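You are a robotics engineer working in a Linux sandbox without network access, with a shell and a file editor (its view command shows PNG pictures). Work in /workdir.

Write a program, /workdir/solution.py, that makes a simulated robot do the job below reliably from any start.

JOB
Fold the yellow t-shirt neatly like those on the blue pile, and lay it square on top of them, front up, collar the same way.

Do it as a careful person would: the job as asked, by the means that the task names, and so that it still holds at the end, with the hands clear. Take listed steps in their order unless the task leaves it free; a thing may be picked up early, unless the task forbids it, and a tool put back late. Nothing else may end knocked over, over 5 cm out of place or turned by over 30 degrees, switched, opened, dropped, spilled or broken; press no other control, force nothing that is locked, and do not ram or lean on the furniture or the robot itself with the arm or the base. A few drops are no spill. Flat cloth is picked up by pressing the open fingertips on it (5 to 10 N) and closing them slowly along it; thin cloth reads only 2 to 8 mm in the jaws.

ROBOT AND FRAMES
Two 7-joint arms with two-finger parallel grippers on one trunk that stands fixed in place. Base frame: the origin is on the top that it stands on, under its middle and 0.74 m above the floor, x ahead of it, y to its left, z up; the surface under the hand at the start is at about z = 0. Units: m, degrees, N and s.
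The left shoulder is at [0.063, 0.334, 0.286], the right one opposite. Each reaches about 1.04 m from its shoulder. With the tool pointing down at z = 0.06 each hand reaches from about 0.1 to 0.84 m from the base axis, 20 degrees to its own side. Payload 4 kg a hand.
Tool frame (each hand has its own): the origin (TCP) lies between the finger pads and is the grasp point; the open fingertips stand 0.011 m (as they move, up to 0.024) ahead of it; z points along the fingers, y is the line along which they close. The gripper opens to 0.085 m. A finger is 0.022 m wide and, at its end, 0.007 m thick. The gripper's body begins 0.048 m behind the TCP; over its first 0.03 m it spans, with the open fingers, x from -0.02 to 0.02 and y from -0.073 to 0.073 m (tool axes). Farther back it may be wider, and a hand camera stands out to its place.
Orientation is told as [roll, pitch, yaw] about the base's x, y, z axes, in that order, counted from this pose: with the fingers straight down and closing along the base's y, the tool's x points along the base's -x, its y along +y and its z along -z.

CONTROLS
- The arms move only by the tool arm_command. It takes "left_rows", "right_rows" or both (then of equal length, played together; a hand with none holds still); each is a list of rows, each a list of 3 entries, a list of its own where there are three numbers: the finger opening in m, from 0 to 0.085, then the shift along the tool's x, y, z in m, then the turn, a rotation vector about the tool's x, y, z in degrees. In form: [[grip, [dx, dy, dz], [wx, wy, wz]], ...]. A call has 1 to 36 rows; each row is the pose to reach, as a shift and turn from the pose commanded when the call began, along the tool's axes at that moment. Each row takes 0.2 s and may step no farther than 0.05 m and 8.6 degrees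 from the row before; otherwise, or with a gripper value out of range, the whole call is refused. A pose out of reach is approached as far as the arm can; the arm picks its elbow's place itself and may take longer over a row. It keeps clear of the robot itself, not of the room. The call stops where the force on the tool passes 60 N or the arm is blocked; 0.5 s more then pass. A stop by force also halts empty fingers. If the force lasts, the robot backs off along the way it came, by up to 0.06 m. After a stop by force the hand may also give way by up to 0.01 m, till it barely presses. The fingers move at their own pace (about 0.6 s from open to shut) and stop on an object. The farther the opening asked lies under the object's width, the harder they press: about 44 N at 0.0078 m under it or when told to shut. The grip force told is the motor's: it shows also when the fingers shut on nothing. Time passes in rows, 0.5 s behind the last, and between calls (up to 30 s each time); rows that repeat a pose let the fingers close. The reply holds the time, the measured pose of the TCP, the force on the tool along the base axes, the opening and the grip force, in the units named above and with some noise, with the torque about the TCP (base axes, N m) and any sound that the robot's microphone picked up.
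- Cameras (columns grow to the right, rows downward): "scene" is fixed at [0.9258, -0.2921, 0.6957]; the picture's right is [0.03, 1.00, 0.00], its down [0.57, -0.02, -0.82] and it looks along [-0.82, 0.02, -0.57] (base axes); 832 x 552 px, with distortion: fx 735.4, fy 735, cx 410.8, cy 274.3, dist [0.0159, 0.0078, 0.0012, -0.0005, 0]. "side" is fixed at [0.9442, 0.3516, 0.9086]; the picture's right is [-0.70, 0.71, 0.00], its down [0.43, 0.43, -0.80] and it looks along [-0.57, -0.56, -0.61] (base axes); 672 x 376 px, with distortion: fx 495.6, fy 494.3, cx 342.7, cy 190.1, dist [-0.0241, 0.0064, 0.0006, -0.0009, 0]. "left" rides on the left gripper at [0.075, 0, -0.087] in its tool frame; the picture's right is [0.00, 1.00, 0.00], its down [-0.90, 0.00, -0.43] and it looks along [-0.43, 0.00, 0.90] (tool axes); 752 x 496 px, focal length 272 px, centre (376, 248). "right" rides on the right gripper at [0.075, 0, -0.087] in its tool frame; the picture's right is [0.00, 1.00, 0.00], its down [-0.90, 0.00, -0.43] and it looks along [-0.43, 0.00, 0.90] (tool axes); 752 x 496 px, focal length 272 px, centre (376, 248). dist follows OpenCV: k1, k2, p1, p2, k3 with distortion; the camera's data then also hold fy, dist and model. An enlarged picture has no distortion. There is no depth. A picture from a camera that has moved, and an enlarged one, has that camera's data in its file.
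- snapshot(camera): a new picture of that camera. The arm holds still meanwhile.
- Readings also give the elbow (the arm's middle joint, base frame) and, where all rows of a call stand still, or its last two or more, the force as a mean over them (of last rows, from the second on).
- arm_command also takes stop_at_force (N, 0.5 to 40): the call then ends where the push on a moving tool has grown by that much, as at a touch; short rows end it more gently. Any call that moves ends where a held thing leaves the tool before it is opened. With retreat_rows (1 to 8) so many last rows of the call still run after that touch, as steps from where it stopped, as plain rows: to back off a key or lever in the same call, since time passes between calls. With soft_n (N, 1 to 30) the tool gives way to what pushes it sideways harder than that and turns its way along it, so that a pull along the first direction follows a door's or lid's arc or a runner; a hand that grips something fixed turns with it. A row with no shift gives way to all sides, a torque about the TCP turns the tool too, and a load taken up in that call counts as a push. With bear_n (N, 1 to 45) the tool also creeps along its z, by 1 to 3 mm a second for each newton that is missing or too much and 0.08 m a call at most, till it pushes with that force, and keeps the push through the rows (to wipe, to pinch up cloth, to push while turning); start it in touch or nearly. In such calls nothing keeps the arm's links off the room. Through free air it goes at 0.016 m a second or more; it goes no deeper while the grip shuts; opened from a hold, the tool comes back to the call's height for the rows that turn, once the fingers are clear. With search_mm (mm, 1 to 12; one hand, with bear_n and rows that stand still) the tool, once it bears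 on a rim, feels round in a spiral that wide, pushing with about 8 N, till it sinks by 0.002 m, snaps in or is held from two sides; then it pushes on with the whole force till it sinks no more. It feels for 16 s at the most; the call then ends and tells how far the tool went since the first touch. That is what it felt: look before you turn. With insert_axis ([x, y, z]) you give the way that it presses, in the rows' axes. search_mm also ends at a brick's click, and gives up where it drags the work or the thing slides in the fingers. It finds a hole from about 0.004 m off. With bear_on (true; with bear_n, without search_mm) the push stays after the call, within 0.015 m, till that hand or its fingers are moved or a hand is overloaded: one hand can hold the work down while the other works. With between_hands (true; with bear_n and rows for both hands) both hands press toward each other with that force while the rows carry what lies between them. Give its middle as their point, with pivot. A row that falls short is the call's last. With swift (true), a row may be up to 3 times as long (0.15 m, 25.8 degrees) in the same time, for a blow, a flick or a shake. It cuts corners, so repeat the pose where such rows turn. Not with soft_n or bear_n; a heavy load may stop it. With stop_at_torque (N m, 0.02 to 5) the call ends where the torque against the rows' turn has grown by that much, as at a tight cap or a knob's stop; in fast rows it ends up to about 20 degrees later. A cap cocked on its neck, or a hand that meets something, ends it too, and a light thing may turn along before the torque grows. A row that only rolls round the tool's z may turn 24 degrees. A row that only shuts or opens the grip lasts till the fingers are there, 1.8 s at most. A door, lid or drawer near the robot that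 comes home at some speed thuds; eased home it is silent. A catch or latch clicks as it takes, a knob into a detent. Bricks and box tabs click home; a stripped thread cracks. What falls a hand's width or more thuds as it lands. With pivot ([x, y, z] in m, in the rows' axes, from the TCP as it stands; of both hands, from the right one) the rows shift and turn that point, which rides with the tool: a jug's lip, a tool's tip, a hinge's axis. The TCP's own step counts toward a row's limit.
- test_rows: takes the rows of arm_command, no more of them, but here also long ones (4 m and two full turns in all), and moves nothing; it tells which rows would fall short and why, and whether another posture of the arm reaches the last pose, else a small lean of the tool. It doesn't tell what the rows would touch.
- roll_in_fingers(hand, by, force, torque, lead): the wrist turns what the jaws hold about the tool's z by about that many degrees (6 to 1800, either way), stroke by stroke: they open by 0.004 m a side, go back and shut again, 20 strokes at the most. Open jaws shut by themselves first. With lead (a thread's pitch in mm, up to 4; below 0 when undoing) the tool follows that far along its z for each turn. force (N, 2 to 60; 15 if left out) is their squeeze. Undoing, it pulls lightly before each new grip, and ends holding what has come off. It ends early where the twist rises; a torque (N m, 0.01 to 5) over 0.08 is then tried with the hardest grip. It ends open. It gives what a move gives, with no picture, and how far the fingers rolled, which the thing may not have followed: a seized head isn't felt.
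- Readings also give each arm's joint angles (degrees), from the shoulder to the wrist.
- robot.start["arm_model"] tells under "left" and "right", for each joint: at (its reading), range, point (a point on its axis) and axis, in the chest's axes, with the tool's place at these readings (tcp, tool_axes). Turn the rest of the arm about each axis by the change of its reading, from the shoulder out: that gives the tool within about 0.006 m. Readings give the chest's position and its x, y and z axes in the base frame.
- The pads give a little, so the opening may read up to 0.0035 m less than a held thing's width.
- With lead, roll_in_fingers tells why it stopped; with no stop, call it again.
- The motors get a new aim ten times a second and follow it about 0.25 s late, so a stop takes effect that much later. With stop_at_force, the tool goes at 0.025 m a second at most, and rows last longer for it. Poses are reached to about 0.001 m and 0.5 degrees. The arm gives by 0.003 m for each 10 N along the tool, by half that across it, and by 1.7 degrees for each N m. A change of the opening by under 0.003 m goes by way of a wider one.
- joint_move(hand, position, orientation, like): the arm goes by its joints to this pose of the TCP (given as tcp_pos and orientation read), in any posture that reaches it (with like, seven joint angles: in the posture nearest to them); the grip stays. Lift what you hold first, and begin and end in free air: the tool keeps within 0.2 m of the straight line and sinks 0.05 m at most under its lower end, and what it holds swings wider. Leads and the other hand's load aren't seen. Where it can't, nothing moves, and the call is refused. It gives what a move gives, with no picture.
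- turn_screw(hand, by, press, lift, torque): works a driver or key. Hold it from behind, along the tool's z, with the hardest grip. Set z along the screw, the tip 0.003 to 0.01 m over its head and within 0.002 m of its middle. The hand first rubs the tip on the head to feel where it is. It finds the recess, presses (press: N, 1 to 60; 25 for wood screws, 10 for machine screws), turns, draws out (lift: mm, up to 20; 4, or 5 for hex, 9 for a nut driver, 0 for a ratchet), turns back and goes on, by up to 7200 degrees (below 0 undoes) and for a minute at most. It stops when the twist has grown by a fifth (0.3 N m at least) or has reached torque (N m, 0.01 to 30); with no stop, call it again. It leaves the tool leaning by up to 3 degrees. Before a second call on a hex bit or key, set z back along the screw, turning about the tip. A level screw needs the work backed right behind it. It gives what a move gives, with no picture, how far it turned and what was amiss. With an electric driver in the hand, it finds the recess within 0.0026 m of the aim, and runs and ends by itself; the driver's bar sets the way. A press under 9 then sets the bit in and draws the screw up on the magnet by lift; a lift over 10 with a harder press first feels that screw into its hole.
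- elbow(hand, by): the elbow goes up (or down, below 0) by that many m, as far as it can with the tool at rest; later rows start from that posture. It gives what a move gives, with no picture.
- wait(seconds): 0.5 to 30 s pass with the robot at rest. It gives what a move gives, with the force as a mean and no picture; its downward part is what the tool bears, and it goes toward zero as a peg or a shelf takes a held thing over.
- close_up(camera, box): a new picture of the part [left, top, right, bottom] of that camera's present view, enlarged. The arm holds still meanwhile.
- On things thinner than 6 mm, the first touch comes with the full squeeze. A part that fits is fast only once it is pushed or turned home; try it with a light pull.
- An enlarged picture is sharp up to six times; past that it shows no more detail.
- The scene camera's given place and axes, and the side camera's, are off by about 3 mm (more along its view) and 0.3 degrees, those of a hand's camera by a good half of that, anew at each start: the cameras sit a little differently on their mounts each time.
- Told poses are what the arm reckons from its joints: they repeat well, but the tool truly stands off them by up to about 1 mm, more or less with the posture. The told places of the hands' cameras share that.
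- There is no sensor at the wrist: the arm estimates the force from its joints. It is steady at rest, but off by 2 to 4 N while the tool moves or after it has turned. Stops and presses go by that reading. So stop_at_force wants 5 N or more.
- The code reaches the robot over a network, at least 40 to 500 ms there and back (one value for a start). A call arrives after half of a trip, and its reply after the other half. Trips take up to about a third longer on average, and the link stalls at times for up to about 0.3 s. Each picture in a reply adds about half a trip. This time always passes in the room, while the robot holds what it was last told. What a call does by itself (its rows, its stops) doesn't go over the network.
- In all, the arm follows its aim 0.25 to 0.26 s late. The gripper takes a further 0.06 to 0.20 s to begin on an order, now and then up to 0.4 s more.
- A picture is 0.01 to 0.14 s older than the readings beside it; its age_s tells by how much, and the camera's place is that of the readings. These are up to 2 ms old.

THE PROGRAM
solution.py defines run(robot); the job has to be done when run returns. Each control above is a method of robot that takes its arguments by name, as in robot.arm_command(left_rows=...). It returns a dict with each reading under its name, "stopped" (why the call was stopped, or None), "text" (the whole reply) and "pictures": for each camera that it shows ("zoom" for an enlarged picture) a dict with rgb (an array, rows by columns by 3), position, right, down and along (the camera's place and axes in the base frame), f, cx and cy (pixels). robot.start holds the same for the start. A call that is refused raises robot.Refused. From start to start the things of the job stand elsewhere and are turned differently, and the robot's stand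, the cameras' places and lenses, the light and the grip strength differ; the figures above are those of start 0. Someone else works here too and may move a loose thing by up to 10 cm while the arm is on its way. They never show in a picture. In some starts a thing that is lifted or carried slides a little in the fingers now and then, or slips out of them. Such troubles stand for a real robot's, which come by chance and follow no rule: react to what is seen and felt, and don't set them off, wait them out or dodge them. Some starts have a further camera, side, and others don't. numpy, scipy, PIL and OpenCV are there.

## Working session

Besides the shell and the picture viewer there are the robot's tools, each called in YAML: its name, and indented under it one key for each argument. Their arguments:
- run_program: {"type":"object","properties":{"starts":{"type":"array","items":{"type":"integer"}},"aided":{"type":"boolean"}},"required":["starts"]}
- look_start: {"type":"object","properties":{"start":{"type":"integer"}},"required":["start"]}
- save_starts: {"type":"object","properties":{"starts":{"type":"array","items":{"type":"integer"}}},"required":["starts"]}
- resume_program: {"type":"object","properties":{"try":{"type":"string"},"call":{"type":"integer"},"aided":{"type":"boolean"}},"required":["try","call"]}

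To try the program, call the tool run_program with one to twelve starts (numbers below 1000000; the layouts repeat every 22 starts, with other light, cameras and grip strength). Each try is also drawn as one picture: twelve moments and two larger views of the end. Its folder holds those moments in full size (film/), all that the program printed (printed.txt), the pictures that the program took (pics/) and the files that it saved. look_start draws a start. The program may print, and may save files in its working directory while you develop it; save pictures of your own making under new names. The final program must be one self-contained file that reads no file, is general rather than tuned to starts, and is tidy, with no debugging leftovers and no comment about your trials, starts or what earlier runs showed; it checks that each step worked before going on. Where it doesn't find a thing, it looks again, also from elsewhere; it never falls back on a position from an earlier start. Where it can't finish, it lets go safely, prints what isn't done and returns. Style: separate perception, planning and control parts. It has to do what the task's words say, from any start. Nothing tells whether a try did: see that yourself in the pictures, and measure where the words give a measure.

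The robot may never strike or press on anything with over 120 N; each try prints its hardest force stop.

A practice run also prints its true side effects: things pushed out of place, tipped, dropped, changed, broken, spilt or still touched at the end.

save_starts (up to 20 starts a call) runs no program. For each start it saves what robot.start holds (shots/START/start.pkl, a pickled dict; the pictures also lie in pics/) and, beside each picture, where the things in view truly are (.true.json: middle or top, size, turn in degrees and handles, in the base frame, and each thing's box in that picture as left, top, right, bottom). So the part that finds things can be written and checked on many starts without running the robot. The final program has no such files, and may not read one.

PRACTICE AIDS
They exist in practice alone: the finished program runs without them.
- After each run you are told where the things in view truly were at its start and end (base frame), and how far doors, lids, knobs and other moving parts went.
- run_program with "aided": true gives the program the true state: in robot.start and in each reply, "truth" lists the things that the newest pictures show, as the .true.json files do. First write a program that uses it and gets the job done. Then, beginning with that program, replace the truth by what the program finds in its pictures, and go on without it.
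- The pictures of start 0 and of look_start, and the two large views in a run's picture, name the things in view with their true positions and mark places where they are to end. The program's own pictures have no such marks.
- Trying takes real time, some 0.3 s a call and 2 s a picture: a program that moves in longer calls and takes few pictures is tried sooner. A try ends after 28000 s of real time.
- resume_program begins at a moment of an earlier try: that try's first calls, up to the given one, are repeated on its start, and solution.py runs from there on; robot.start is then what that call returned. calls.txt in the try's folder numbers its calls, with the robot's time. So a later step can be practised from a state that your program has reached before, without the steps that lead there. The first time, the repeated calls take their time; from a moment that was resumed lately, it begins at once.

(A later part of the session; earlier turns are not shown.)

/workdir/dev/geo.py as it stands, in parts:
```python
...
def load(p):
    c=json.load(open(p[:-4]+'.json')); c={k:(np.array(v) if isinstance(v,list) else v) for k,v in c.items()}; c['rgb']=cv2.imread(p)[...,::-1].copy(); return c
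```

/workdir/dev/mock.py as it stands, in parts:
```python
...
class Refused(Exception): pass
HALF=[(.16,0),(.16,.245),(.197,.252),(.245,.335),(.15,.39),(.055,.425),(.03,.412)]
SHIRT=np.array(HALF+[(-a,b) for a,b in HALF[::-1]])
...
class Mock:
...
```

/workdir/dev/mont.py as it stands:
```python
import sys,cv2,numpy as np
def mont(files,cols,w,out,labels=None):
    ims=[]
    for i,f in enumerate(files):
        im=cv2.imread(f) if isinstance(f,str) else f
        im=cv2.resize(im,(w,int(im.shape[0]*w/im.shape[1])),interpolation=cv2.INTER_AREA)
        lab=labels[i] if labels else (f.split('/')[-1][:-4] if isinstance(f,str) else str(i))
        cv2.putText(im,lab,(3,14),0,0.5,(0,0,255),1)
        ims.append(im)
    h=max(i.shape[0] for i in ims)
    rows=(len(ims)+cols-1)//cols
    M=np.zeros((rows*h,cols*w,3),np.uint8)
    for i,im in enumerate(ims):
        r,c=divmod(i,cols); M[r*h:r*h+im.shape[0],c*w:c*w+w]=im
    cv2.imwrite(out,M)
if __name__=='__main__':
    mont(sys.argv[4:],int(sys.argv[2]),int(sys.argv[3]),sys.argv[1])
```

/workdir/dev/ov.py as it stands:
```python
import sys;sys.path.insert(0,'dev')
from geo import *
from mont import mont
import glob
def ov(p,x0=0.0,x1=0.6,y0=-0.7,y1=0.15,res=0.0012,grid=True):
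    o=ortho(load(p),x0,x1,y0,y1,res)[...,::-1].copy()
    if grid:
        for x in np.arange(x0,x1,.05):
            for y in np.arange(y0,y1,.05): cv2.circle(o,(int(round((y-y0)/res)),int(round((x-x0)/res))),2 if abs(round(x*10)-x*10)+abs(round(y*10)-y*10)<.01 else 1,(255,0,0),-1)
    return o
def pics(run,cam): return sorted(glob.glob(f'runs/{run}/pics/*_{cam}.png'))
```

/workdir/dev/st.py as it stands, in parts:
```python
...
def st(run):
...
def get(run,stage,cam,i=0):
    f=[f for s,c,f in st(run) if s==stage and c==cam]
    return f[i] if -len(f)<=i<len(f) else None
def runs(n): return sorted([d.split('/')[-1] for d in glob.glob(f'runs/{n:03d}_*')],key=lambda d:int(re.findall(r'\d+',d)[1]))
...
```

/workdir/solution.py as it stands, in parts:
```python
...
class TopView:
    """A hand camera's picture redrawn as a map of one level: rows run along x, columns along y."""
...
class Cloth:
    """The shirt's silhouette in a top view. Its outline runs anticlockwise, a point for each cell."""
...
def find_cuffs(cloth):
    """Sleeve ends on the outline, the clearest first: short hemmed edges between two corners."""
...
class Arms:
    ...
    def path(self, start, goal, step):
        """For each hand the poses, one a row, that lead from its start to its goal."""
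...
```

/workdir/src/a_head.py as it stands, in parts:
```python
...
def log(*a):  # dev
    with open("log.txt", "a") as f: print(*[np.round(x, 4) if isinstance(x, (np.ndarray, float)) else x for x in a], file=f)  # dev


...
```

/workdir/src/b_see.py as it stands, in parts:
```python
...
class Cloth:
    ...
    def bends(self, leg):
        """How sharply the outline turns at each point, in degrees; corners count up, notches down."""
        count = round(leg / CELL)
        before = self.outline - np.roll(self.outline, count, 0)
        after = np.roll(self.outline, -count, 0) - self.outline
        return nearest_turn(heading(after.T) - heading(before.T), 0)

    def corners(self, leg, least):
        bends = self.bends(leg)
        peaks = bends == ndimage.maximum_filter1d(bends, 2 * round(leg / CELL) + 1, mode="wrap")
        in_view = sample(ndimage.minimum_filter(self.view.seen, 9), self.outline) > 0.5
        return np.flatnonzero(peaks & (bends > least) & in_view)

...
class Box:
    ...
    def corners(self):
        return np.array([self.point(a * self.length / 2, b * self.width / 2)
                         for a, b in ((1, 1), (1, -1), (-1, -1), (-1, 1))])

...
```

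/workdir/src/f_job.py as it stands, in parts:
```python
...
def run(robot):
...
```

```bash
cd /workdir; python3 dev/mock.py 17 | cut -c1-200; grep "cuff\|far end\|^edge" log.txt | head -5 | cut -c1-250;  python3 - <<'E'
import sys; sys.path.insert(0,'dev')
from st import *
import solution as S
S.log=lambda *a: None
for n in (8,10,11,12):
  o=[]
  for r in runs(n):
    f=get(r,'take_sleeve','right',1)
    c=S.Cloth(S.TopView(load(f)),0.52)
    o.append((r[9:],[round(float(k.score),2) for k in S.find_cuffs(c)]))
  print(o)
E
```

```text
Setback in take_sleeve: no sleeve came free.
17 t=219 {}
edge [0.41800000000000004, 0.424, 0.422, 0.42] pile Box(centre=array([0.237, 0.174]), up=array([-1.   , -0.019]), length=0.2396652902492447, width=0.19599760381607367, height=0.042)
cuff Cuff(tip=array([ 0.283, -0.36 ]), along=array([0.738, 0.674]), out=array([ 0.674, -0.738]), score=0.328878001469725)
cuff Cuff(tip=array([ 0.283, -0.36 ]), along=array([0.738, 0.674]), out=array([ 0.674, -0.738]), score=0.328878001469725)
cuff Cuff(tip=array([ 0.322, -0.21 ]), along=array([-0.889,  0.457]), out=array([0.457, 0.889]), score=-0.4422766923294793)
cuff Cuff(tip=array([ 0.35 , -0.298]), along=array([-0.094,  0.996]), out=array([0.996, 0.094]), score=-0.6301780570689808)
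[('22', [-0.14, -1.32, -1.43, -1.6]), ('23', [0.46, -0.79, -1.4]), ('24', [0.28, -1.28]), ('25', [0.56, -1.4, -1.44]), ('26', [0.16, -1.19, -1.28]), ('27', [0.47, -1.08]), ('28', [0.59, -1.29]), ('29', [0.52, -1.06, -1.49]), ('38', [0.16, -1.14, -1.63]), ('39', [-0.22, -1.12, -1.22]), ('42', [0.28, -1.17]), ('43', [0.32, -0.74, -1.61])]
[('44', [-0.09, -1.25, -1.43, -1.68]), ('45', [0.4, -1.33]), ('46', [0.38, -0.9, -1.48]), ('47', [0.6, -1.39, -1.49]), ('48', [0.01, -1.23, -1.27]), ('49', [0.62, -1.06]), ('50', [0.48, -1.19]), ('51', [0.19, -1.33, -1.37]), ('60', [0.07, -1.17, -1.51]), ('61', [-0.76, -1.18, -1.29]), ('62', [0.67, -1.3, -1.48]), ('64', [0.61, -1.04, -1.32])]
[('47', [0.32, -1.26, -1.45]), ('52', [0.33, -1.14]), ('53', [0.54, -1.74]), ('54', [0.35, -1.07]), ('55', [0.64, -1.15, -1.22]), ('56', [0.34, -0.66, -1.48]), ('57', [0.11, -1.52]), ('58', [0.48, -1.15, -1.16]), ('59', [0.29, -1.27]), ('60', [-0.17, -1.09, -1.59]), ('63', [0.19, -1.18]), ('64', [0.4, -1.02, -1.24])]
[('66', [0.27, -1.41, -1.51, -1.53]), ('67', [0.46, -1.31]), ('69', [0.31, -0.81, -1.45, -1.51]), ('70', [0.28, -1.44]), ('72', [0.34, -1.4]), ('73', [-0.21, -1.22, -1.35]), ('75', [-0.11, -1.51]), ('77', [0.34, -1.1, -1.21]), ('82', [0.34, -1.18, -1.57]), ('83', [-0.89, -1.29]), ('84', [0.47, -1.35, -1.43]), ('86', [0.31, -0.97, -1.28])]
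```

```bash
cd /workdir; ls /tmp/mk | head -12; python3 dev/mont.py dev/m.png 3 400 $(ls /tmp/mk/* | sed -n 4,6p); grep -c "far end" log.txt; grep "far end" log.txt | head -2
```

```text
0016.3_survey.png
0016.6_survey.png
0018.4_survey.png
0020.2_survey.png
0029.3_take_sleeve.png
0039.4_take_sleeve.png
0051.6_take_sleeve.png
0063.8_take_sleeve.png
0076.0_take_sleeve.png
0088.2_take_sleeve.png
0100.4_take_sleeve.png
0112.6_take_sleeve.png
0
```

View /workdir/dev/m.png

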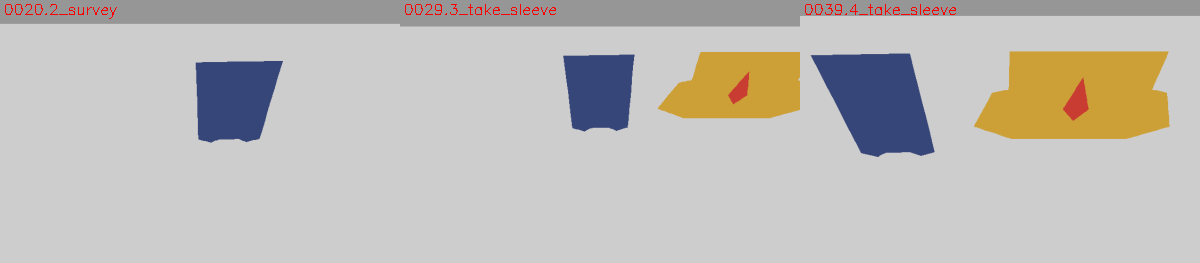

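```bash
cd /workdir; python3 - <<'E'
import sys; sys.path.insert(0,'dev')
from mock import *
o=S.find_far_cuff
def f(c,h):
    k=c.corners(.016,45); print(c.front_shows,c.outline[k],c.bends(.016)[k],S.find_cuffs(c),c.outline.min(0),c.outline.max(0),c.whole); sys.exit()
S.find_far_cuff=f
m=Mock(17); m.save=False; S.run(m)
E
```

```text
True [[ 0.195 -0.505]
 [ 0.358 -0.422]
 [ 0.359 -0.105]
 [ 0.197 -0.02 ]] [91.954 81.111 84.707 89.004] [] [ 0.162 -0.506] [ 0.36 -0.02] True
```

```bash
cd /workdir; sed -i 's/HALF=\[(.16,0),(.16,.245)/HALF=[(.16,0),(.16,.27)/' dev/mock.py; python3 dev/mock.py 17 6 3 | cut -c1-220
```

```text
Setback in lay_on_pile: the hands would meet.
17 t=137 {('fold_in_half', 'arms'): 0.024, ('lay_on_pile', 'arms'): 0.019}
  6 fold_in_half IK left row 3 [ 0.25 -0.3   0.16] [ 72.  36.   0. 101. -34.   6. -39.] 0.000
Done: the shirt lies folded on the pile.
6 t=147 {('fold_in_half', 'arms'): 0.029, ('lay_on_pile', 'arms'): 0.024}
Done: the shirt lies folded on the pile.
3 t=148 {('fold_in_half', 'arms'): 0.025, ('lay_on_pile', 'arms'): 0.023}
```

run_program:
  starts: [66,67,68,69,70,71,72,73,77,82,83,86]
  aided: true

```text
start 66: the program ran to its end; ended at 332 s after 133 calls; force stops 0; side effects: none; picture: runs/013_start66/film.png
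truly, at the start (base frame, m): yellow t-shirt middle [0.286, -0.252, 0.035], its own corners (two of the hem, then the upper outer ends) [[0.33, -0.236, 0.003], [0.288, -0.239, 0.001], [0.225, -0.192, 0.001], [0.328, -0.347, 0.001]], the middle of its top edge [0.237, -0.278, 0.007], 21% lying open; folded blue t-shirt middle [0.339, 0.125, 0.031], turned 91.0 degrees; folded blue t-shirt middle [0.34, 0.133, 0.01], turned 89.0 degrees
truly, at the end (base frame, m): yellow t-shirt middle [0.316, -0.275, 0.014], its own corners (two of the hem, then the upper outer ends) [[0.318, -0.107, 0.008], [0.303, -0.248, 0.004], [0.362, -0.528, 0.005], [0.276, -0.062, 0.013]], the middle of its top edge [0.403, -0.28, 0.005], 40% lying open; folded blue t-shirt middle [0.339, 0.125, 0.031], turned 91.0 degrees; folded blue t-shirt middle [0.34, 0.133, 0.01], turned 89.0 degrees
Setback in take_sleeve: no sleeve came free.

start 67: the program ran to its end; ended at 94 s after 40 calls; force stops 0; side effects: te shirt is still touched; picture: runs/013_start67/film.png
truly, at the start (base frame, m): yellow t-shirt middle [0.3, -0.295, 0.035], its own corners (two of the hem, then the upper outer ends) [[0.346, -0.298, 0.003], [0.307, -0.284, 0.001], [0.269, -0.215, 0.001], [0.3, -0.4, 0.001]], the middle of its top edge [0.245, -0.299, 0.007], 21% lying open; folded blue t-shirt middle [0.289, 0.125, 0.031], turned 91.0 degrees; folded blue t-shirt middle [0.29, 0.133, 0.01], turned 89.0 degrees
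truly, at the end (base frame, m): yellow t-shirt middle [0.491, -0.243, -0.035], its own corners (two of the hem, then the upper outer ends) [[0.493, -0.475, -0.133], [0.534, -0.405, 0.158], [0.459, -0.096, 0.152], [0.468, -0.207, -0.288]], the middle of its top edge [0.501, -0.073, -0.073], 14% lying open; folded blue t-shirt middle [0.289, 0.125, 0.031], turned 91.0 degrees; folded blue t-shirt middle [0.29, 0.133, 0.01], turned 89.0 degrees
Setback in turn_over: a move ended early (out of reach).

start 68: the program ran to its end; ended at 265 s after 109 calls; force stops 0; side effects: none; picture: runs/013_start68/film.png
truly, at the start (base frame, m): yellow t-shirt middle [0.388, -0.288, 0.035], its own corners (two of the hem, then the upper outer ends) [[0.435, -0.287, 0.003], [0.394, -0.277, 0.001], [0.349, -0.212, 0.001], [0.398, -0.393, 0.001]], the middle of its top edge [0.334, -0.298, 0.007], 20% lying open; folded blue t-shirt middle [0.339, 0.125, 0.031], turned 91.0 degrees; folded blue t-shirt middle [0.34, 0.134, 0.01], turned 89.0 degrees
truly, at the end (base frame, m): yellow t-shirt middle [0.322, -0.281, 0.014], its own corners (two of the hem, then the upper outer ends) [[0.353, -0.099, 0.01], [0.365, -0.203, 0.029], [0.348, -0.537, 0.005], [0.287, -0.106, 0.001]], the middle of its top edge [0.401, -0.305, 0.004], 40% lying open; folded blue t-shirt middle [0.339, 0.125, 0.031], turned 91.0 degrees; folded blue t-shirt middle [0.34, 0.134, 0.01], turned 89.0 degrees
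Setback in take_sleeve: no sleeve came free.

start 69: the program ran to its end; ended at 255 s after 109 calls; force stops 0; side effects: none; picture: runs/013_start69/film.png
truly, at the start (base frame, m): yellow t-shirt middle [0.292, -0.099, 0.035], its own corners (two of the hem, then the upper outer ends) [[0.334, -0.079, 0.003], [0.293, -0.086, 0.001], [0.225, -0.046, 0.001], [0.344, -0.19, 0.001]], the middle of its top edge [0.246, -0.13, 0.007], 21% lying open
truly, at the end (base frame, m): yellow t-shirt middle [0.3, -0.204, 0.02], its own corners (two of the hem, then the upper outer ends) [[0.31, -0.075, 0.009], [0.241, -0.009, 0.002], [0.371, -0.193, 0.001], [0.348, -0.255, 0.001]], the middle of its top edge [0.31, -0.418, 0.033], 34% lying open; folded blue t-shirt middle [0.289, 0.275, 0.031], turned 91.0 degrees; folded blue t-shirt middle [0.29, 0.283, 0.01], turned 89.0 degrees; teal basin middle [-0.05, -0.62, 0.05], turned 94.0 degrees
Setback in take_sleeve: no sleeve came free.

start 70: the program ran to its end; ended at 550 s after 203 calls; force stops 0; side effects: none; picture: runs/013_start70/film.png
truly, at the start (base frame, m): yellow t-shirt middle [0.26, -0.254, 0.035], its own corners (two of the hem, then the upper outer ends) [[0.305, -0.243, 0.003], [0.263, -0.241, 0.001], [0.205, -0.188, 0.001], [0.292, -0.353, 0.001]], the middle of its top edge [0.209, -0.275, 0.007], 21% lying open; folded blue t-shirt middle [0.239, 0.075, 0.031], turned 91.0 degrees; folded blue t-shirt middle [0.24, 0.083, 0.01], turned 89.0 degrees
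truly, at the end (base frame, m): yellow t-shirt middle [0.266, -0.331, 0.014], its own corners (two of the hem, then the upper outer ends) [[0.109, -0.376, 0.002], [0.237, -0.534, 0.005], [0.25, -0.373, 0.001], [0.16, -0.18, 0.006]], the middle of its top edge [0.317, -0.212, 0.007], 54% lying open; folded blue t-shirt middle [0.239, 0.075, 0.031], turned 91.0 degrees; folded blue t-shirt middle [0.24, 0.083, 0.01], turned 89.0 degrees
Setback in take_sleeve: the shirt has moved.
Setback in take_sleeve: no sleeve came free.

start 71: the program ran to its end; ended at 244 s after 109 calls; force stops 0; side effects: none; picture: runs/013_start71/film.png
truly, at the start (base frame, m): yellow t-shirt middle [0.334, -0.189, 0.035], its own corners (two of the hem, then the upper outer ends) [[0.379, -0.202, 0.003], [0.343, -0.18, 0.001], [0.32, -0.105, 0.001], [0.312, -0.291, 0.001]], the middle of its top edge [0.279, -0.181, 0.007], 20% lying open; folded blue t-shirt middle [0.339, 0.225, 0.031], turned 91.0 degrees
truly, at the end (base frame, m): yellow t-shirt middle [0.363, -0.157, 0.011], its own corners (two of the hem, then the upper outer ends) [[0.313, 0.072, 0.002], [0.326, -0.129, 0.002], [0.345, -0.425, 0.01], [0.449, -0.026, 0.001]], the middle of its top edge [0.378, -0.235, 0.005], 49% lying open; folded blue t-shirt middle [0.339, 0.225, 0.031], turned 91.0 degrees; folded blue t-shirt middle [0.34, 0.234, 0.01], turned 89.0 degrees
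Setback in take_sleeve: no sleeve came free.

start 72: the program ran to its end; ended at 157 s after 65 calls; force stops 0; side effects: none; picture: runs/013_start72/film.png
truly, at the start (base frame, m): yellow t-shirt middle [0.261, -0.32, 0.035], its own corners (two of the hem, then the upper outer ends) [[0.305, -0.334, 0.003], [0.27, -0.311, 0.001], [0.248, -0.236, 0.001], [0.238, -0.422, 0.001]], the middle of its top edge [0.206, -0.312, 0.007], 21% lying open; folded blue t-shirt middle [0.339, 0.025, 0.031], turned 91.0 degrees; folded blue t-shirt middle [0.34, 0.033, 0.01], turned 89.0 degrees
truly, at the end (base frame, m): yellow t-shirt middle [0.323, -0.237, 0.014], its own corners (two of the hem, then the upper outer ends) [[0.346, -0.328, 0.011], [0.302, -0.335, 0.008], [0.375, -0.255, 0.034], [0.35, -0.261, 0.009]], the middle of its top edge [0.343, -0.351, 0.013], 25% lying open; folded blue t-shirt middle [0.339, 0.025, 0.031], turned 91.0 degrees; folded blue t-shirt middle [0.34, 0.033, 0.01], turned 89.0 degrees
Setback in lay_on_pile: the hands would meet.

start 73: the program ran to its end; ended at 325 s after 133 calls; force stops 0; side effects: none; picture: runs/013_start73/film.png
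truly, at the start (base frame, m): yellow t-shirt middle [0.324, -0.065, 0.035], its own corners (two of the hem, then the upper outer ends) [[0.368, -0.052, 0.003], [0.327, -0.052, 0.001], [0.267, 0.0, 0.001], [0.358, -0.163, 0.001]], the middle of its top edge [0.273, -0.087, 0.007], 21% lying open; folded blue t-shirt middle [0.339, 0.325, 0.031], turned 91.0 degrees; folded blue t-shirt middle [0.34, 0.334, 0.01], turned 89.0 degrees
truly, at the end (base frame, m): yellow t-shirt middle [0.332, -0.211, 0.018], its own corners (two of the hem, then the upper outer ends) [[0.38, -0.05, 0.002], [0.396, -0.09, 0.015], [0.377, -0.356, 0.018], [0.337, -0.042, 0.04]], the middle of its top edge [0.362, -0.276, 0.022], 31% lying open; teal basin middle [0.0, -0.57, 0.05], turned 94.0 degrees; folded blue t-shirt middle [0.339, 0.325, 0.031], turned 91.0 degrees; folded blue t-shirt middle [0.34, 0.334, 0.01], turned 89.0 degrees
Setback in take_sleeve: no sleeve came free.

start 77: the program ran to its end; ended at 197 s after 69 calls; force stops 0; side effects: te shirt is still touched; picture: runs/013_start77/film.png
truly, at the start (base frame, m): yellow t-shirt middle [0.322, -0.395, 0.035], its own corners (two of the hem, then the upper outer ends) [[0.368, -0.395, 0.003], [0.328, -0.383, 0.001], [0.286, -0.317, 0.001], [0.328, -0.499, 0.001]], the middle of its top edge [0.267, -0.402, 0.007], 21% lying open; folded blue t-shirt middle [0.339, 0.025, 0.031], turned 91.0 degrees; folded blue t-shirt middle [0.34, 0.034, 0.01], turned 89.0 degrees
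truly, at the end (base frame, m): yellow t-shirt middle [0.344, -0.386, 0.018], its own corners (two of the hem, then the upper outer ends) [[0.32, -0.163, 0.005], [0.406, -0.333, 0.002], [0.34, -0.573, 0.055], [0.301, -0.238, 0.006]], the middle of its top edge [0.393, -0.374, 0.024], 34% lying open; folded blue t-shirt middle [0.339, 0.025, 0.031], turned 91.0 degrees; folded blue t-shirt middle [0.34, 0.034, 0.01], turned 89.0 degrees
Setback in take_sleeve: a move ended early (out of reach).
Setback in take_sleeve: a move ended early (out of reach).

start 82: the program ran to its end; ended at 435 s after 158 calls; force stops 0; side effects: none; picture: runs/013_start82/film.png
truly, at the start (base frame, m): yellow t-shirt middle [0.286, -0.278, 0.035], its own corners (two of the hem, then the upper outer ends) [[0.331, -0.268, 0.003], [0.29, -0.265, 0.001], [0.233, -0.211, 0.001], [0.316, -0.378, 0.001]], the middle of its top edge [0.234, -0.298, 0.007], 21% lying open; folded blue t-shirt middle [0.239, 0.125, 0.031], turned 91.0 degrees
truly, at the end (base frame, m): yellow t-shirt middle [0.269, -0.328, 0.012], its own corners (two of the hem, then the upper outer ends) [[0.282, -0.178, 0.007], [0.295, -0.133, 0.002], [0.207, -0.237, 0.024], [0.263, -0.383, 0.031]], the middle of its top edge [0.231, -0.49, 0.002], 40% lying open; folded blue t-shirt middle [0.239, 0.125, 0.031], turned 91.0 degrees; folded blue t-shirt middle [0.24, 0.133, 0.01], turned 89.0 degrees
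Setback in take_sleeve: no sleeve came free.

start 83: the program ran to its end; ended at 328 s after 134 calls; force stops 0; side effects: none; picture: runs/013_start83/film.png
truly, at the start (base frame, m): yellow t-shirt middle [0.248, -0.251, 0.035], its own corners (two of the hem, then the upper outer ends) [[0.293, -0.239, 0.003], [0.251, -0.238, 0.001], [0.192, -0.186, 0.001], [0.281, -0.35, 0.001]], the middle of its top edge [0.197, -0.272, 0.007], 21% lying open
truly, at the end (base frame, m): yellow t-shirt middle [0.239, -0.28, 0.018], its own corners (two of the hem, then the upper outer ends) [[0.245, -0.203, 0.009], [0.198, -0.205, 0.01], [0.233, -0.158, 0.041], [0.337, -0.35, 0.009]], the middle of its top edge [0.302, -0.393, 0.025], 37% lying open; folded blue t-shirt middle [0.239, 0.175, 0.031], turned 91.0 degrees; folded blue t-shirt middle [0.24, 0.183, 0.01], turned 89.0 degrees
Setback in take_sleeve: no sleeve came free.

start 86: the program ran to its end; ended at 110 s after 43 calls; force stops 0; side effects: te shirt is still touched; picture: runs/013_start86/film.png
truly, at the start (base frame, m): yellow t-shirt middle [0.308, -0.371, 0.035], its own corners (two of the hem, then the upper outer ends) [[0.354, -0.373, 0.003], [0.315, -0.36, 0.001], [0.275, -0.292, 0.001], [0.31, -0.475, 0.001]], the middle of its top edge [0.253, -0.376, 0.007], 21% lying open; folded blue t-shirt middle [0.289, 0.025, 0.031], turned 91.0 degrees; folded blue t-shirt middle [0.29, 0.033, 0.01], turned 89.0 degrees
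truly, at the end (base frame, m): yellow t-shirt middle [0.248, -0.338, 0.025], its own corners (two of the hem, then the upper outer ends) [[0.404, -0.561, 0.002], [0.19, -0.542, 0.12], [0.091, -0.22, 0.12], [0.475, -0.225, 0.007]], the middle of its top edge [0.224, -0.146, 0.002], 77% lying open; folded blue t-shirt middle [0.289, 0.025, 0.031], turned 91.0 degrees; folded blue t-shirt middle [0.29, 0.033, 0.01], turned 89.0 degrees; teal basin middle [-0.05, -0.87, 0.05], turned 94.0 degrees
Setback in fold_near_side: a move ended early (out of reach).
```

```bash
cd /workdir; python3 - <<'E'
import sys; sys.path.insert(0,'dev')
from st import *
ims=[];lab=[]
for r in runs(13):
    L=open(f'runs/{r}/log.txt').read(); F=[f for _,_,f in st(r)]
    s=eval(re.search(r'STATE (.*)',L)[1]); E=s['edge']; end=min(s['pile'][0][1]-.123,.1)
    k=-1; yaw=None; row=[]; npinch=0
    for l in L.split('\n'):
        if l.startswith('pinch'): npinch+=1; py=re.search(r'yaw=(.*?),',l)[1][:3] if npinch==1 else py
        if l.startswith('DRAW'): yaw=l[5:]
        if l.startswith('far end') and row and npinch==1 and float(l.split()[3])>.38: row[-1][1]+=' '+l.split()[2][:5]+' '+l.split()[5][:4]+' '+l.split()[6][:5]
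        if l.startswith('PIC'):
            k+=1
            if yaw and npinch==1: row.append([F[k],yaw]); yaw=None
    for i in range(7):
        ims.append(ov(row[i][0],E-.33,E-.01,end-.55,end+.05,res=.0024,grid=False) if i<len(row) else np.zeros((130,250,3),np.uint8)); lab.append((r[9:]+' '+row[i][1]) if i<len(row) else '')
    print(r,py,end=';')
mont(ims,7,265,'dev/m.png',lab)
E
for n in 67 77 86; do grep -B4 -m1 "^Setback" runs/013_start$n/log.txt | cut -c1-420; done
```

```text
013_start66 226;013_start67 202;013_start68 207;013_start69 231;013_start70 220;013_start71 191;013_start72 190;013_start73 222;013_start77 206;013_start82 219;013_start83 222;013_start86 203;[work/turn_over/carry rows 32] t=93.8 wall=1376
    l [ 0.461 -0.11   0.176] yaw 98 [-12.   0.] F [-8.8, -0.2, 3.6] gap 0.0031 36.7 q [ 37  47 -22  63  16  73  24] err 0.3268
    r [ 0.53  -0.389  0.173] yaw 98 [-1.  1.] F [-1.3, 4.1, 0.6] gap 0.0028 36.7 q [-149  -51 -103   92  -50   79  -30] err 0.3071
    NOTE ['left hand out of reach, approached as far as the arm can: row 25 (row 25: the arm would meet the other arm; short by 0.019 m and 0.0 degrees)']
Setback in turn_over: a move ended early (out of reach).
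[work/take_sleeve/draw_out/carry rows 4] t=86.4 wall=1254
    l [0.36 0.18 0.33] yaw 180 [0. 0.] F [-0.8, 4.5, -5.9] gap 0.0851 0.1 q [ 22   4  -5  98   0  78 -27] err 0.0005
    r [ 0.349 -0.58   0.072] yaw 175 [0. 0.] F [-1.9, -0.6, -3.0] gap 0.004 24.3 q [-175  -69  -89  116  -70   82  105] err 0.0236
    NOTE ['right hand out of reach, approached as far as the arm can: row 4 (row 4: joint 1 at its end (1 is at the shoulder); short by 0.023 m and 0.0 degrees)']
Setback in take_sleeve: a move ended early (out of reach).
[work/fold_near_side/carry rows 16] t=110.0 wall=1512
    l [ 0.1   -0.233  0.138] yaw 61 [ -5. -10.] F [5.8, -1.3, -2.4] gap 0.0036 19.9 q [  45   88 -111   78   78   94  -47] err 0.1930
    r [ 0.187 -0.523  0.135] yaw 91 [0. 0.] F [2.6, -4.1, 1.3] gap 0.0036 19.7 q [-176  -30  -91  136  -40   52   28] err 0.1010
    NOTE ['right hand out of reach, approached as far as the arm can: row 3 (row 3: joint 1 at its end (1 is at the shoulder); short by 0.014 m and 1.0 degrees)']
Setback in fold_near_side: a move ended early (out of reach).
```

View /workdir/dev/m.png

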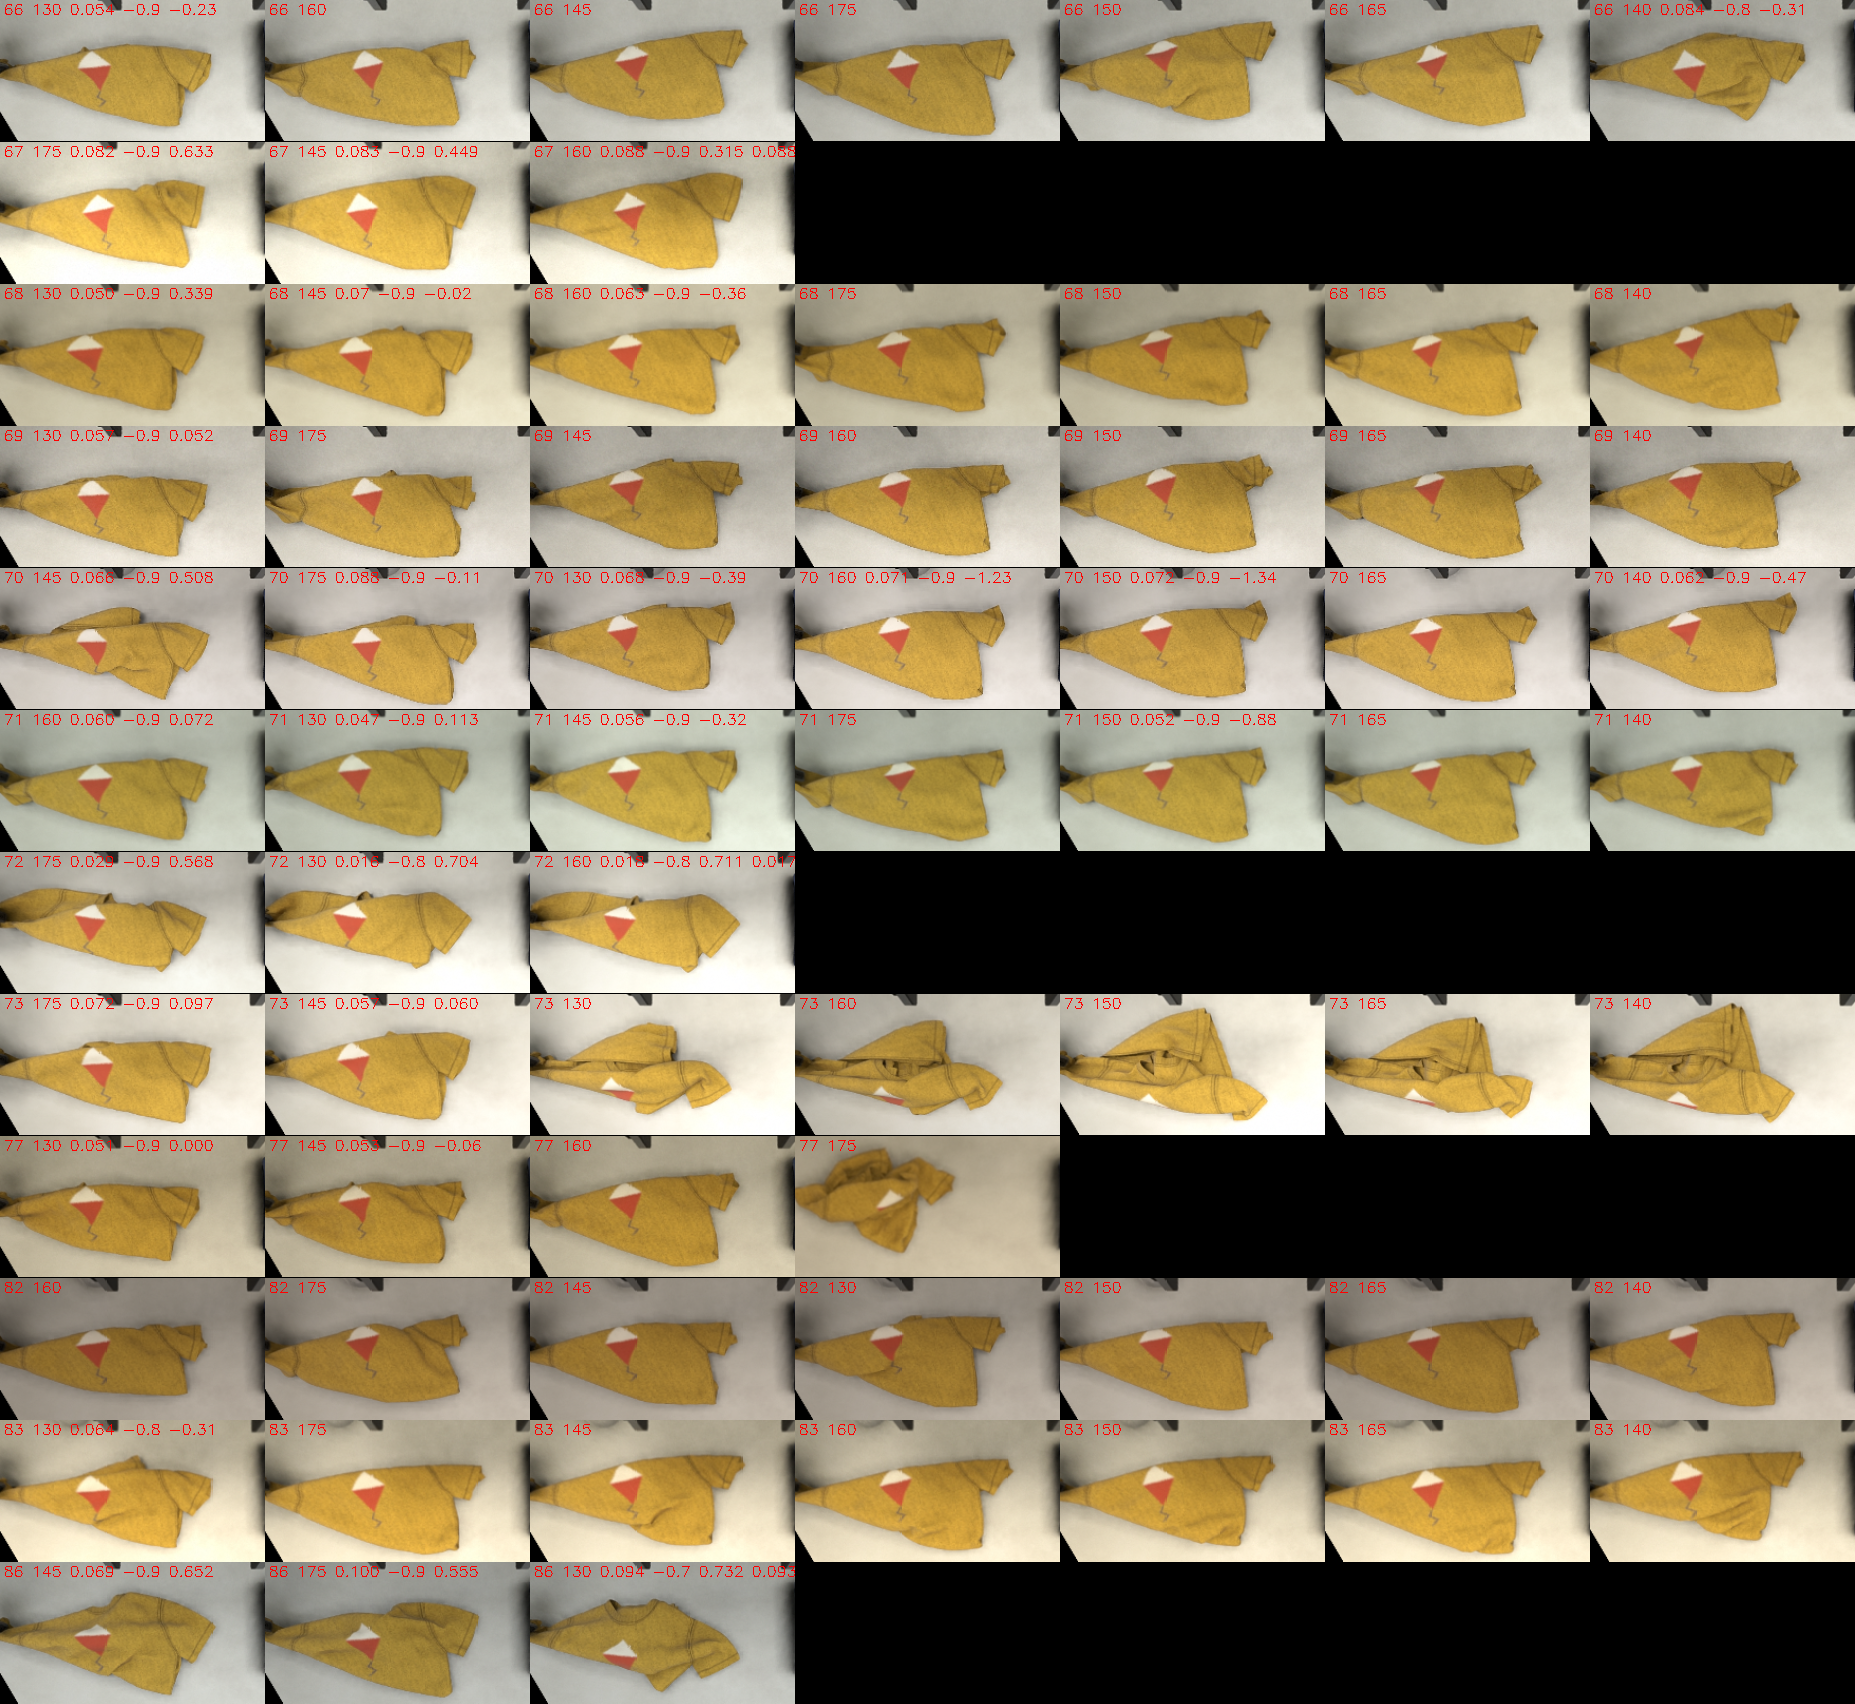

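```bash
cd /workdir; cat > dev/regrip.py <<'E'
import sys; sys.path.insert(0,'dev')
from st import *
def events(r):
    L=open(f'runs/{r}/log.txt').read(); F=[f for _,_,f in st(r)]; k=-1; pics=[]; out=[]; draw=False
    for l in L.split('\n'):
        if l.startswith('PIC'):
            k+=1; pics.append(dict(f=F[k],t=None))
            if draw: out[-1]['draws'].append(pics[-1]); pics[-1]['yaw']=draw; draw=False
        if l.startswith('    truth'): pics[-1]['t']=eval(l[10:])
        if l.startswith('DRAW'): draw=l[5:]
        m=re.match(r"pinch \{'right': Pinch\(point=array\((.*?)\), out=(.*?), yaw=(.*?),",l)
        if m: out.append(dict(pic=pics[-1],p=np.array(eval(m[1])),out=float(m[2]),yaw=float(m[3]),draws=[]))
    return eval(re.search(r'STATE (.*)',L)[1]),[o for o in out if o['draws']]
def mark(pic,box,res,p=None):
    im=ov(pic['f'],*box,res=res,grid=False); P=lambda p:(int((p[1]-box[2])/res),int((p[0]-box[0])/res))
    if pic['t']:
        for c,col in zip(pic['t']['own_corners'],((0,0,0),(0,0,0),(0,160,0),(0,0,255))): cv2.circle(im,P(c),3,col,-1)
    if p is not None: cv2.circle(im,P(p),6,(255,0,0),1)
    return im
if __name__=='__main__':
  ims=[];lab=[]
  for r in runs(int(sys.argv[1])):
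    s,ev=events(r); E=s['edge']; end=min(s['pile'][0][1]-.123,.1); box=(E-.38,E,end-.58,end+.02)
    if len(ev)<4: continue
    for e in ev[1:5]:
        ims+=[mark(e['pic'],box,.0026,e['p']),mark(e['draws'][0],box,.0026)]; lab+=[r[9:]+' %.0f'%(e['yaw']-e['out']),e['draws'][0]['yaw']+' n%d'%len(e['draws'])]
  mont(ims,8,232,'dev/m.png',lab)
E
python3 dev/regrip.py 13
```

```text
(no output)
```

View /workdir/dev/m.png

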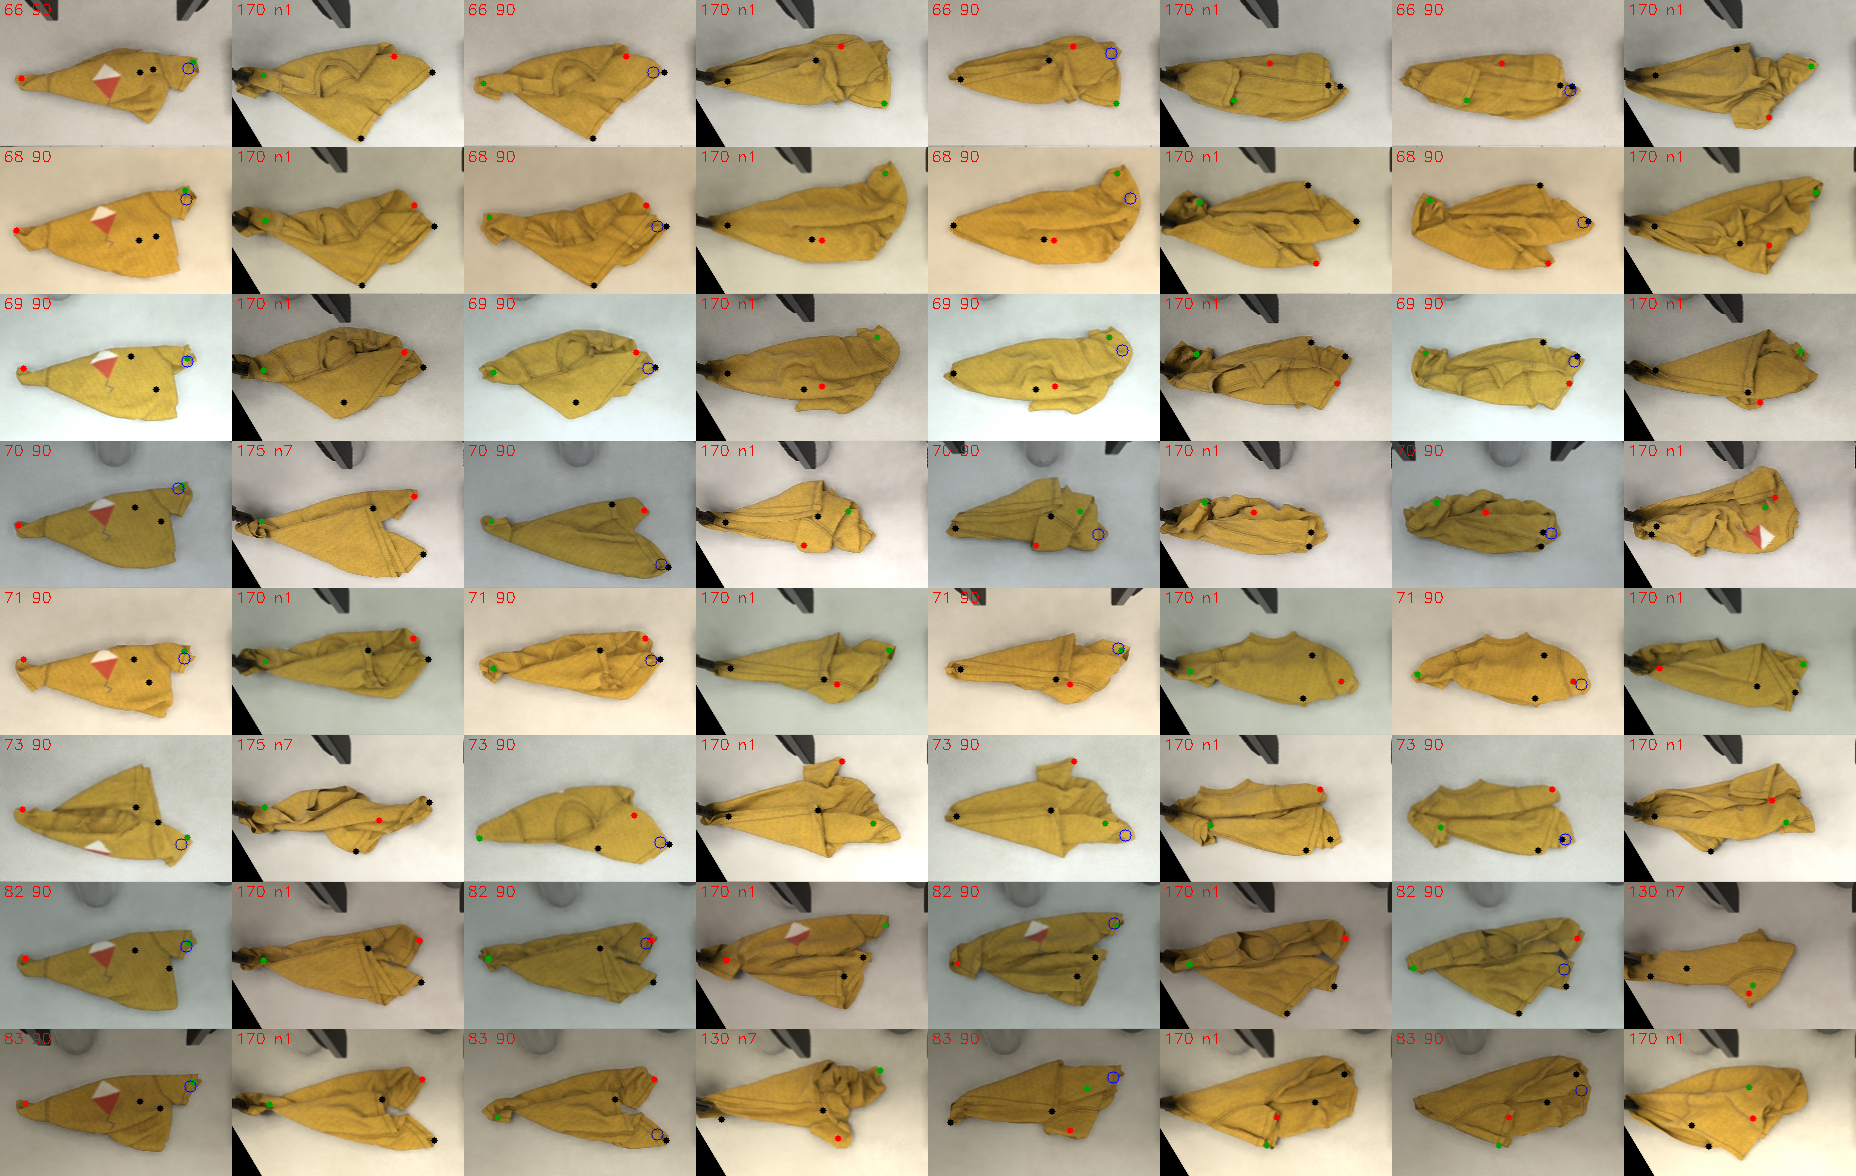

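```bash
cd /workdir; grep -l elbow runs/*/calls.txt | head -3; r=$(grep -l elbow runs/*/calls.txt | tail -1); grep -B3 -A3 -m3 "elbow" $(dirname $r)/log.txt | cut -c1-200; grep -B12 -A8 "shirt has moved" runs/013_start70/log.txt | grep "truth\|changed\|^pinch" | cut -c1-150; python3 - <<'E'
import re,glob,numpy as np
for r in sorted(glob.glob('runs/012_*'))[:12:2]:
    L=open(r+'/log.txt').read(); o=[]
    for st in L.split('===== ')[1:]:
        o.append(st.split('\n')[0][:9]+' '+'/'.join(str(max([int(x.split()[2]) for x in re.findall(rf'    {h} .* q \[(.*?)\]',st)] or [0],key=abs)) for h in 'lr'))
    print(r[-2:],o)
E
grep "^variant\|^strip\|^bundle\|half widths\|clearance\|^pile\|^edge" runs/013_start72/log.txt | cut -c1-260; grep -h "^pile" runs/013_*/log.txt -m1 | sed -E 's/([0-9]\.[0-9]{3})[0-9]+/\1/g'
```

```text
    truth {'centre': [0.251, -0.321, 0.018], 'corners': [[0.199, -0.218, 0.007], [0.237, -0.55, 0.007], [0.289, -0.563, 0.013], [0.324, -0.197, 0.021]
pinch {'right': Pinch(point=array([ 0.196, -0.225]), out=168.5328451516707, yaw=258.5328451516707, lean=array([ -3.777, -18.621]), level=0.0, opening=
    truth {'centre': [0.251, -0.321, 0.018], 'corners': [[0.199, -0.218, 0.007], [0.237, -0.55, 0.007], [0.289, -0.563, 0.013], [0.324, -0.197, 0.021]
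    changed 0.2464 seen 1.0
    truth {'centre': [0.251, -0.321, 0.018], 'corners': [[0.199, -0.218, 0.007], [0.237, -0.55, 0.007], [0.289, -0.563, 0.013], [0.324, -0.197, 0.021]
66 ['survey -4/32', 'take_slee -9/4', 'spread -24/-3', 'turn_over -29/-27', 'fold_near -40/8', 'fold_far_ -33/-15', 'fold_in_h -20/-25', 'lay_on_pi -37/-34', 'check -4/-64']
69 ['survey -10/92', 'take_slee 16/-7', 'spread -19/9', 'turn_over -24/-19', 'fold_near -33/31', 'fold_far_ -28/24', 'fold_in_h -10/-8', 'lay_on_pi -28/-16', 'check 21/-34']
72 ['survey 6/59', 'take_slee -5/21', 'spread -15/3', 'turn_over -24/-20', 'fold_near -33/11', 'fold_far_ -29/-11', 'fold_in_h -15/-24', 'lay_on_pi -68/-31', 'check -46/-59']
75 ['survey -11/68', 'take_slee 15/-20', 'spread -21/3', 'turn_over -25/-28', 'fold_near -35/18', 'fold_far_ -30/-11', 'fold_in_h -14/-22', 'lay_on_pi -29/-31', 'check 28/-91']
82 ['survey -7/31', 'take_slee 13/5', 'spread -19/15', 'turn_over -20/-35', 'fold_near -32/13', 'fold_far_ -25/-15', 'fold_in_h -7/-27', 'lay_on_pi -15/-37', 'check 14/-96']
84 ['survey 9/62', 'take_slee 18/-29', 'spread -17/-22', 'turn_over -21/-53', 'fold_near -32/-5', 'fold_far_ -27/-31', 'fold_in_h -9/-43', 'lay_on_pi 25/-55', 'check 29/-92']
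variant (1, (0.012, 0.055), 150)
edge [0.516, 0.518, 0.518] pile Box(centre=array([0.342, 0.024]), up=array([-1.   , -0.001]), length=0.2272109851095456, width=0.1958981789818477, height=0.04099999999999998)
pile Box(centre=array([0.342, 0.023]), up=array([-1., -0.]), length=0.22801276329795886, width=0.19058184714718263, height=0.04099999999999998)
cuff Cuff(tip=array([ 0.524, -0.231]), along=array([-0.541, -0.841]), out=array([ 0.841, -0.541]), score=0.38931370208892696) (0.24744533841835492, 0.3292841460879491) half widths [0.084 0.085 0.085 0.082 0.081 0.082 0.088]
strip Box(centre=array([ 0.33 , -0.361]), up=array([-0.02,  1.  ]), length=0.41795170221506417, width=0.16923848583777376, height=0.0) [0.007 0.006 0.002 0.002]
    clearance 0.0201
    clearance 0.0254
    clearance 0.0265
    clearance 0.0386
pile Box(centre=array([0.343, 0.024]), up=array([-1.   , -0.018]), length=0.22811461684140616, width=0.19051284936296276, height=0.04099999999999998)
bundle Box(centre=array([ 0.319, -0.245]), up=array([-0.046,  0.999]), length=0.21191121163599938, width=0.17904895730406603, height=0.0) [0.004 0.005 0.002 0.   ]
    clearance 0.0085
pile Box(centre=array([0.344, 0.129]), up=array([-0.999, -0.039]), length=0.229, width=0.189, height=0.041)
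pile Box(centre=array([0.29 , 0.124]), up=array([-1.   , -0.021]), length=0.227, width=0.189, height=0.041)
pile Box(centre=array([0.34 , 0.126]), up=array([-0.999, -0.044]), length=0.226, width=0.188, height=0.041)
pile Box(centre=array([0.293, 0.279]), up=array([-0.999, -0.041]), length=0.231, width=0.191, height=0.042)
pile Box(centre=array([0.243, 0.079]), up=array([-0.999, -0.039]), length=0.230, width=0.191, height=0.039)
pile Box(centre=array([0.343, 0.229]), up=array([-1.  , -0.02]), length=0.225, width=0.188, height=0.043)
pile Box(centre=array([0.342, 0.023]), up=array([-1., -0.]), length=0.228, width=0.190, height=0.040)
pile Box(centre=array([0.344, 0.325]), up=array([-1.  , -0.02]), length=0.227, width=0.189, height=0.040)
pile Box(centre=array([0.345, 0.027]), up=array([-0.999, -0.036]), length=0.228, width=0.189, height=0.038)
pile Box(centre=array([0.246, 0.124]), up=array([-1.   , -0.022]), length=0.226, width=0.189, height=0.040)
pile Box(centre=array([0.248, 0.175]), up=array([-1.   , -0.024]), length=0.226, width=0.185, height=0.043)
pile Box(centre=array([0.29 , 0.026]), up=array([-1.   , -0.018]), length=0.228, width=0.190, height=0.041)dirname: missing operand
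Try 'dirname --help' for more information.
grep: /log.txt: No such file or directory
```

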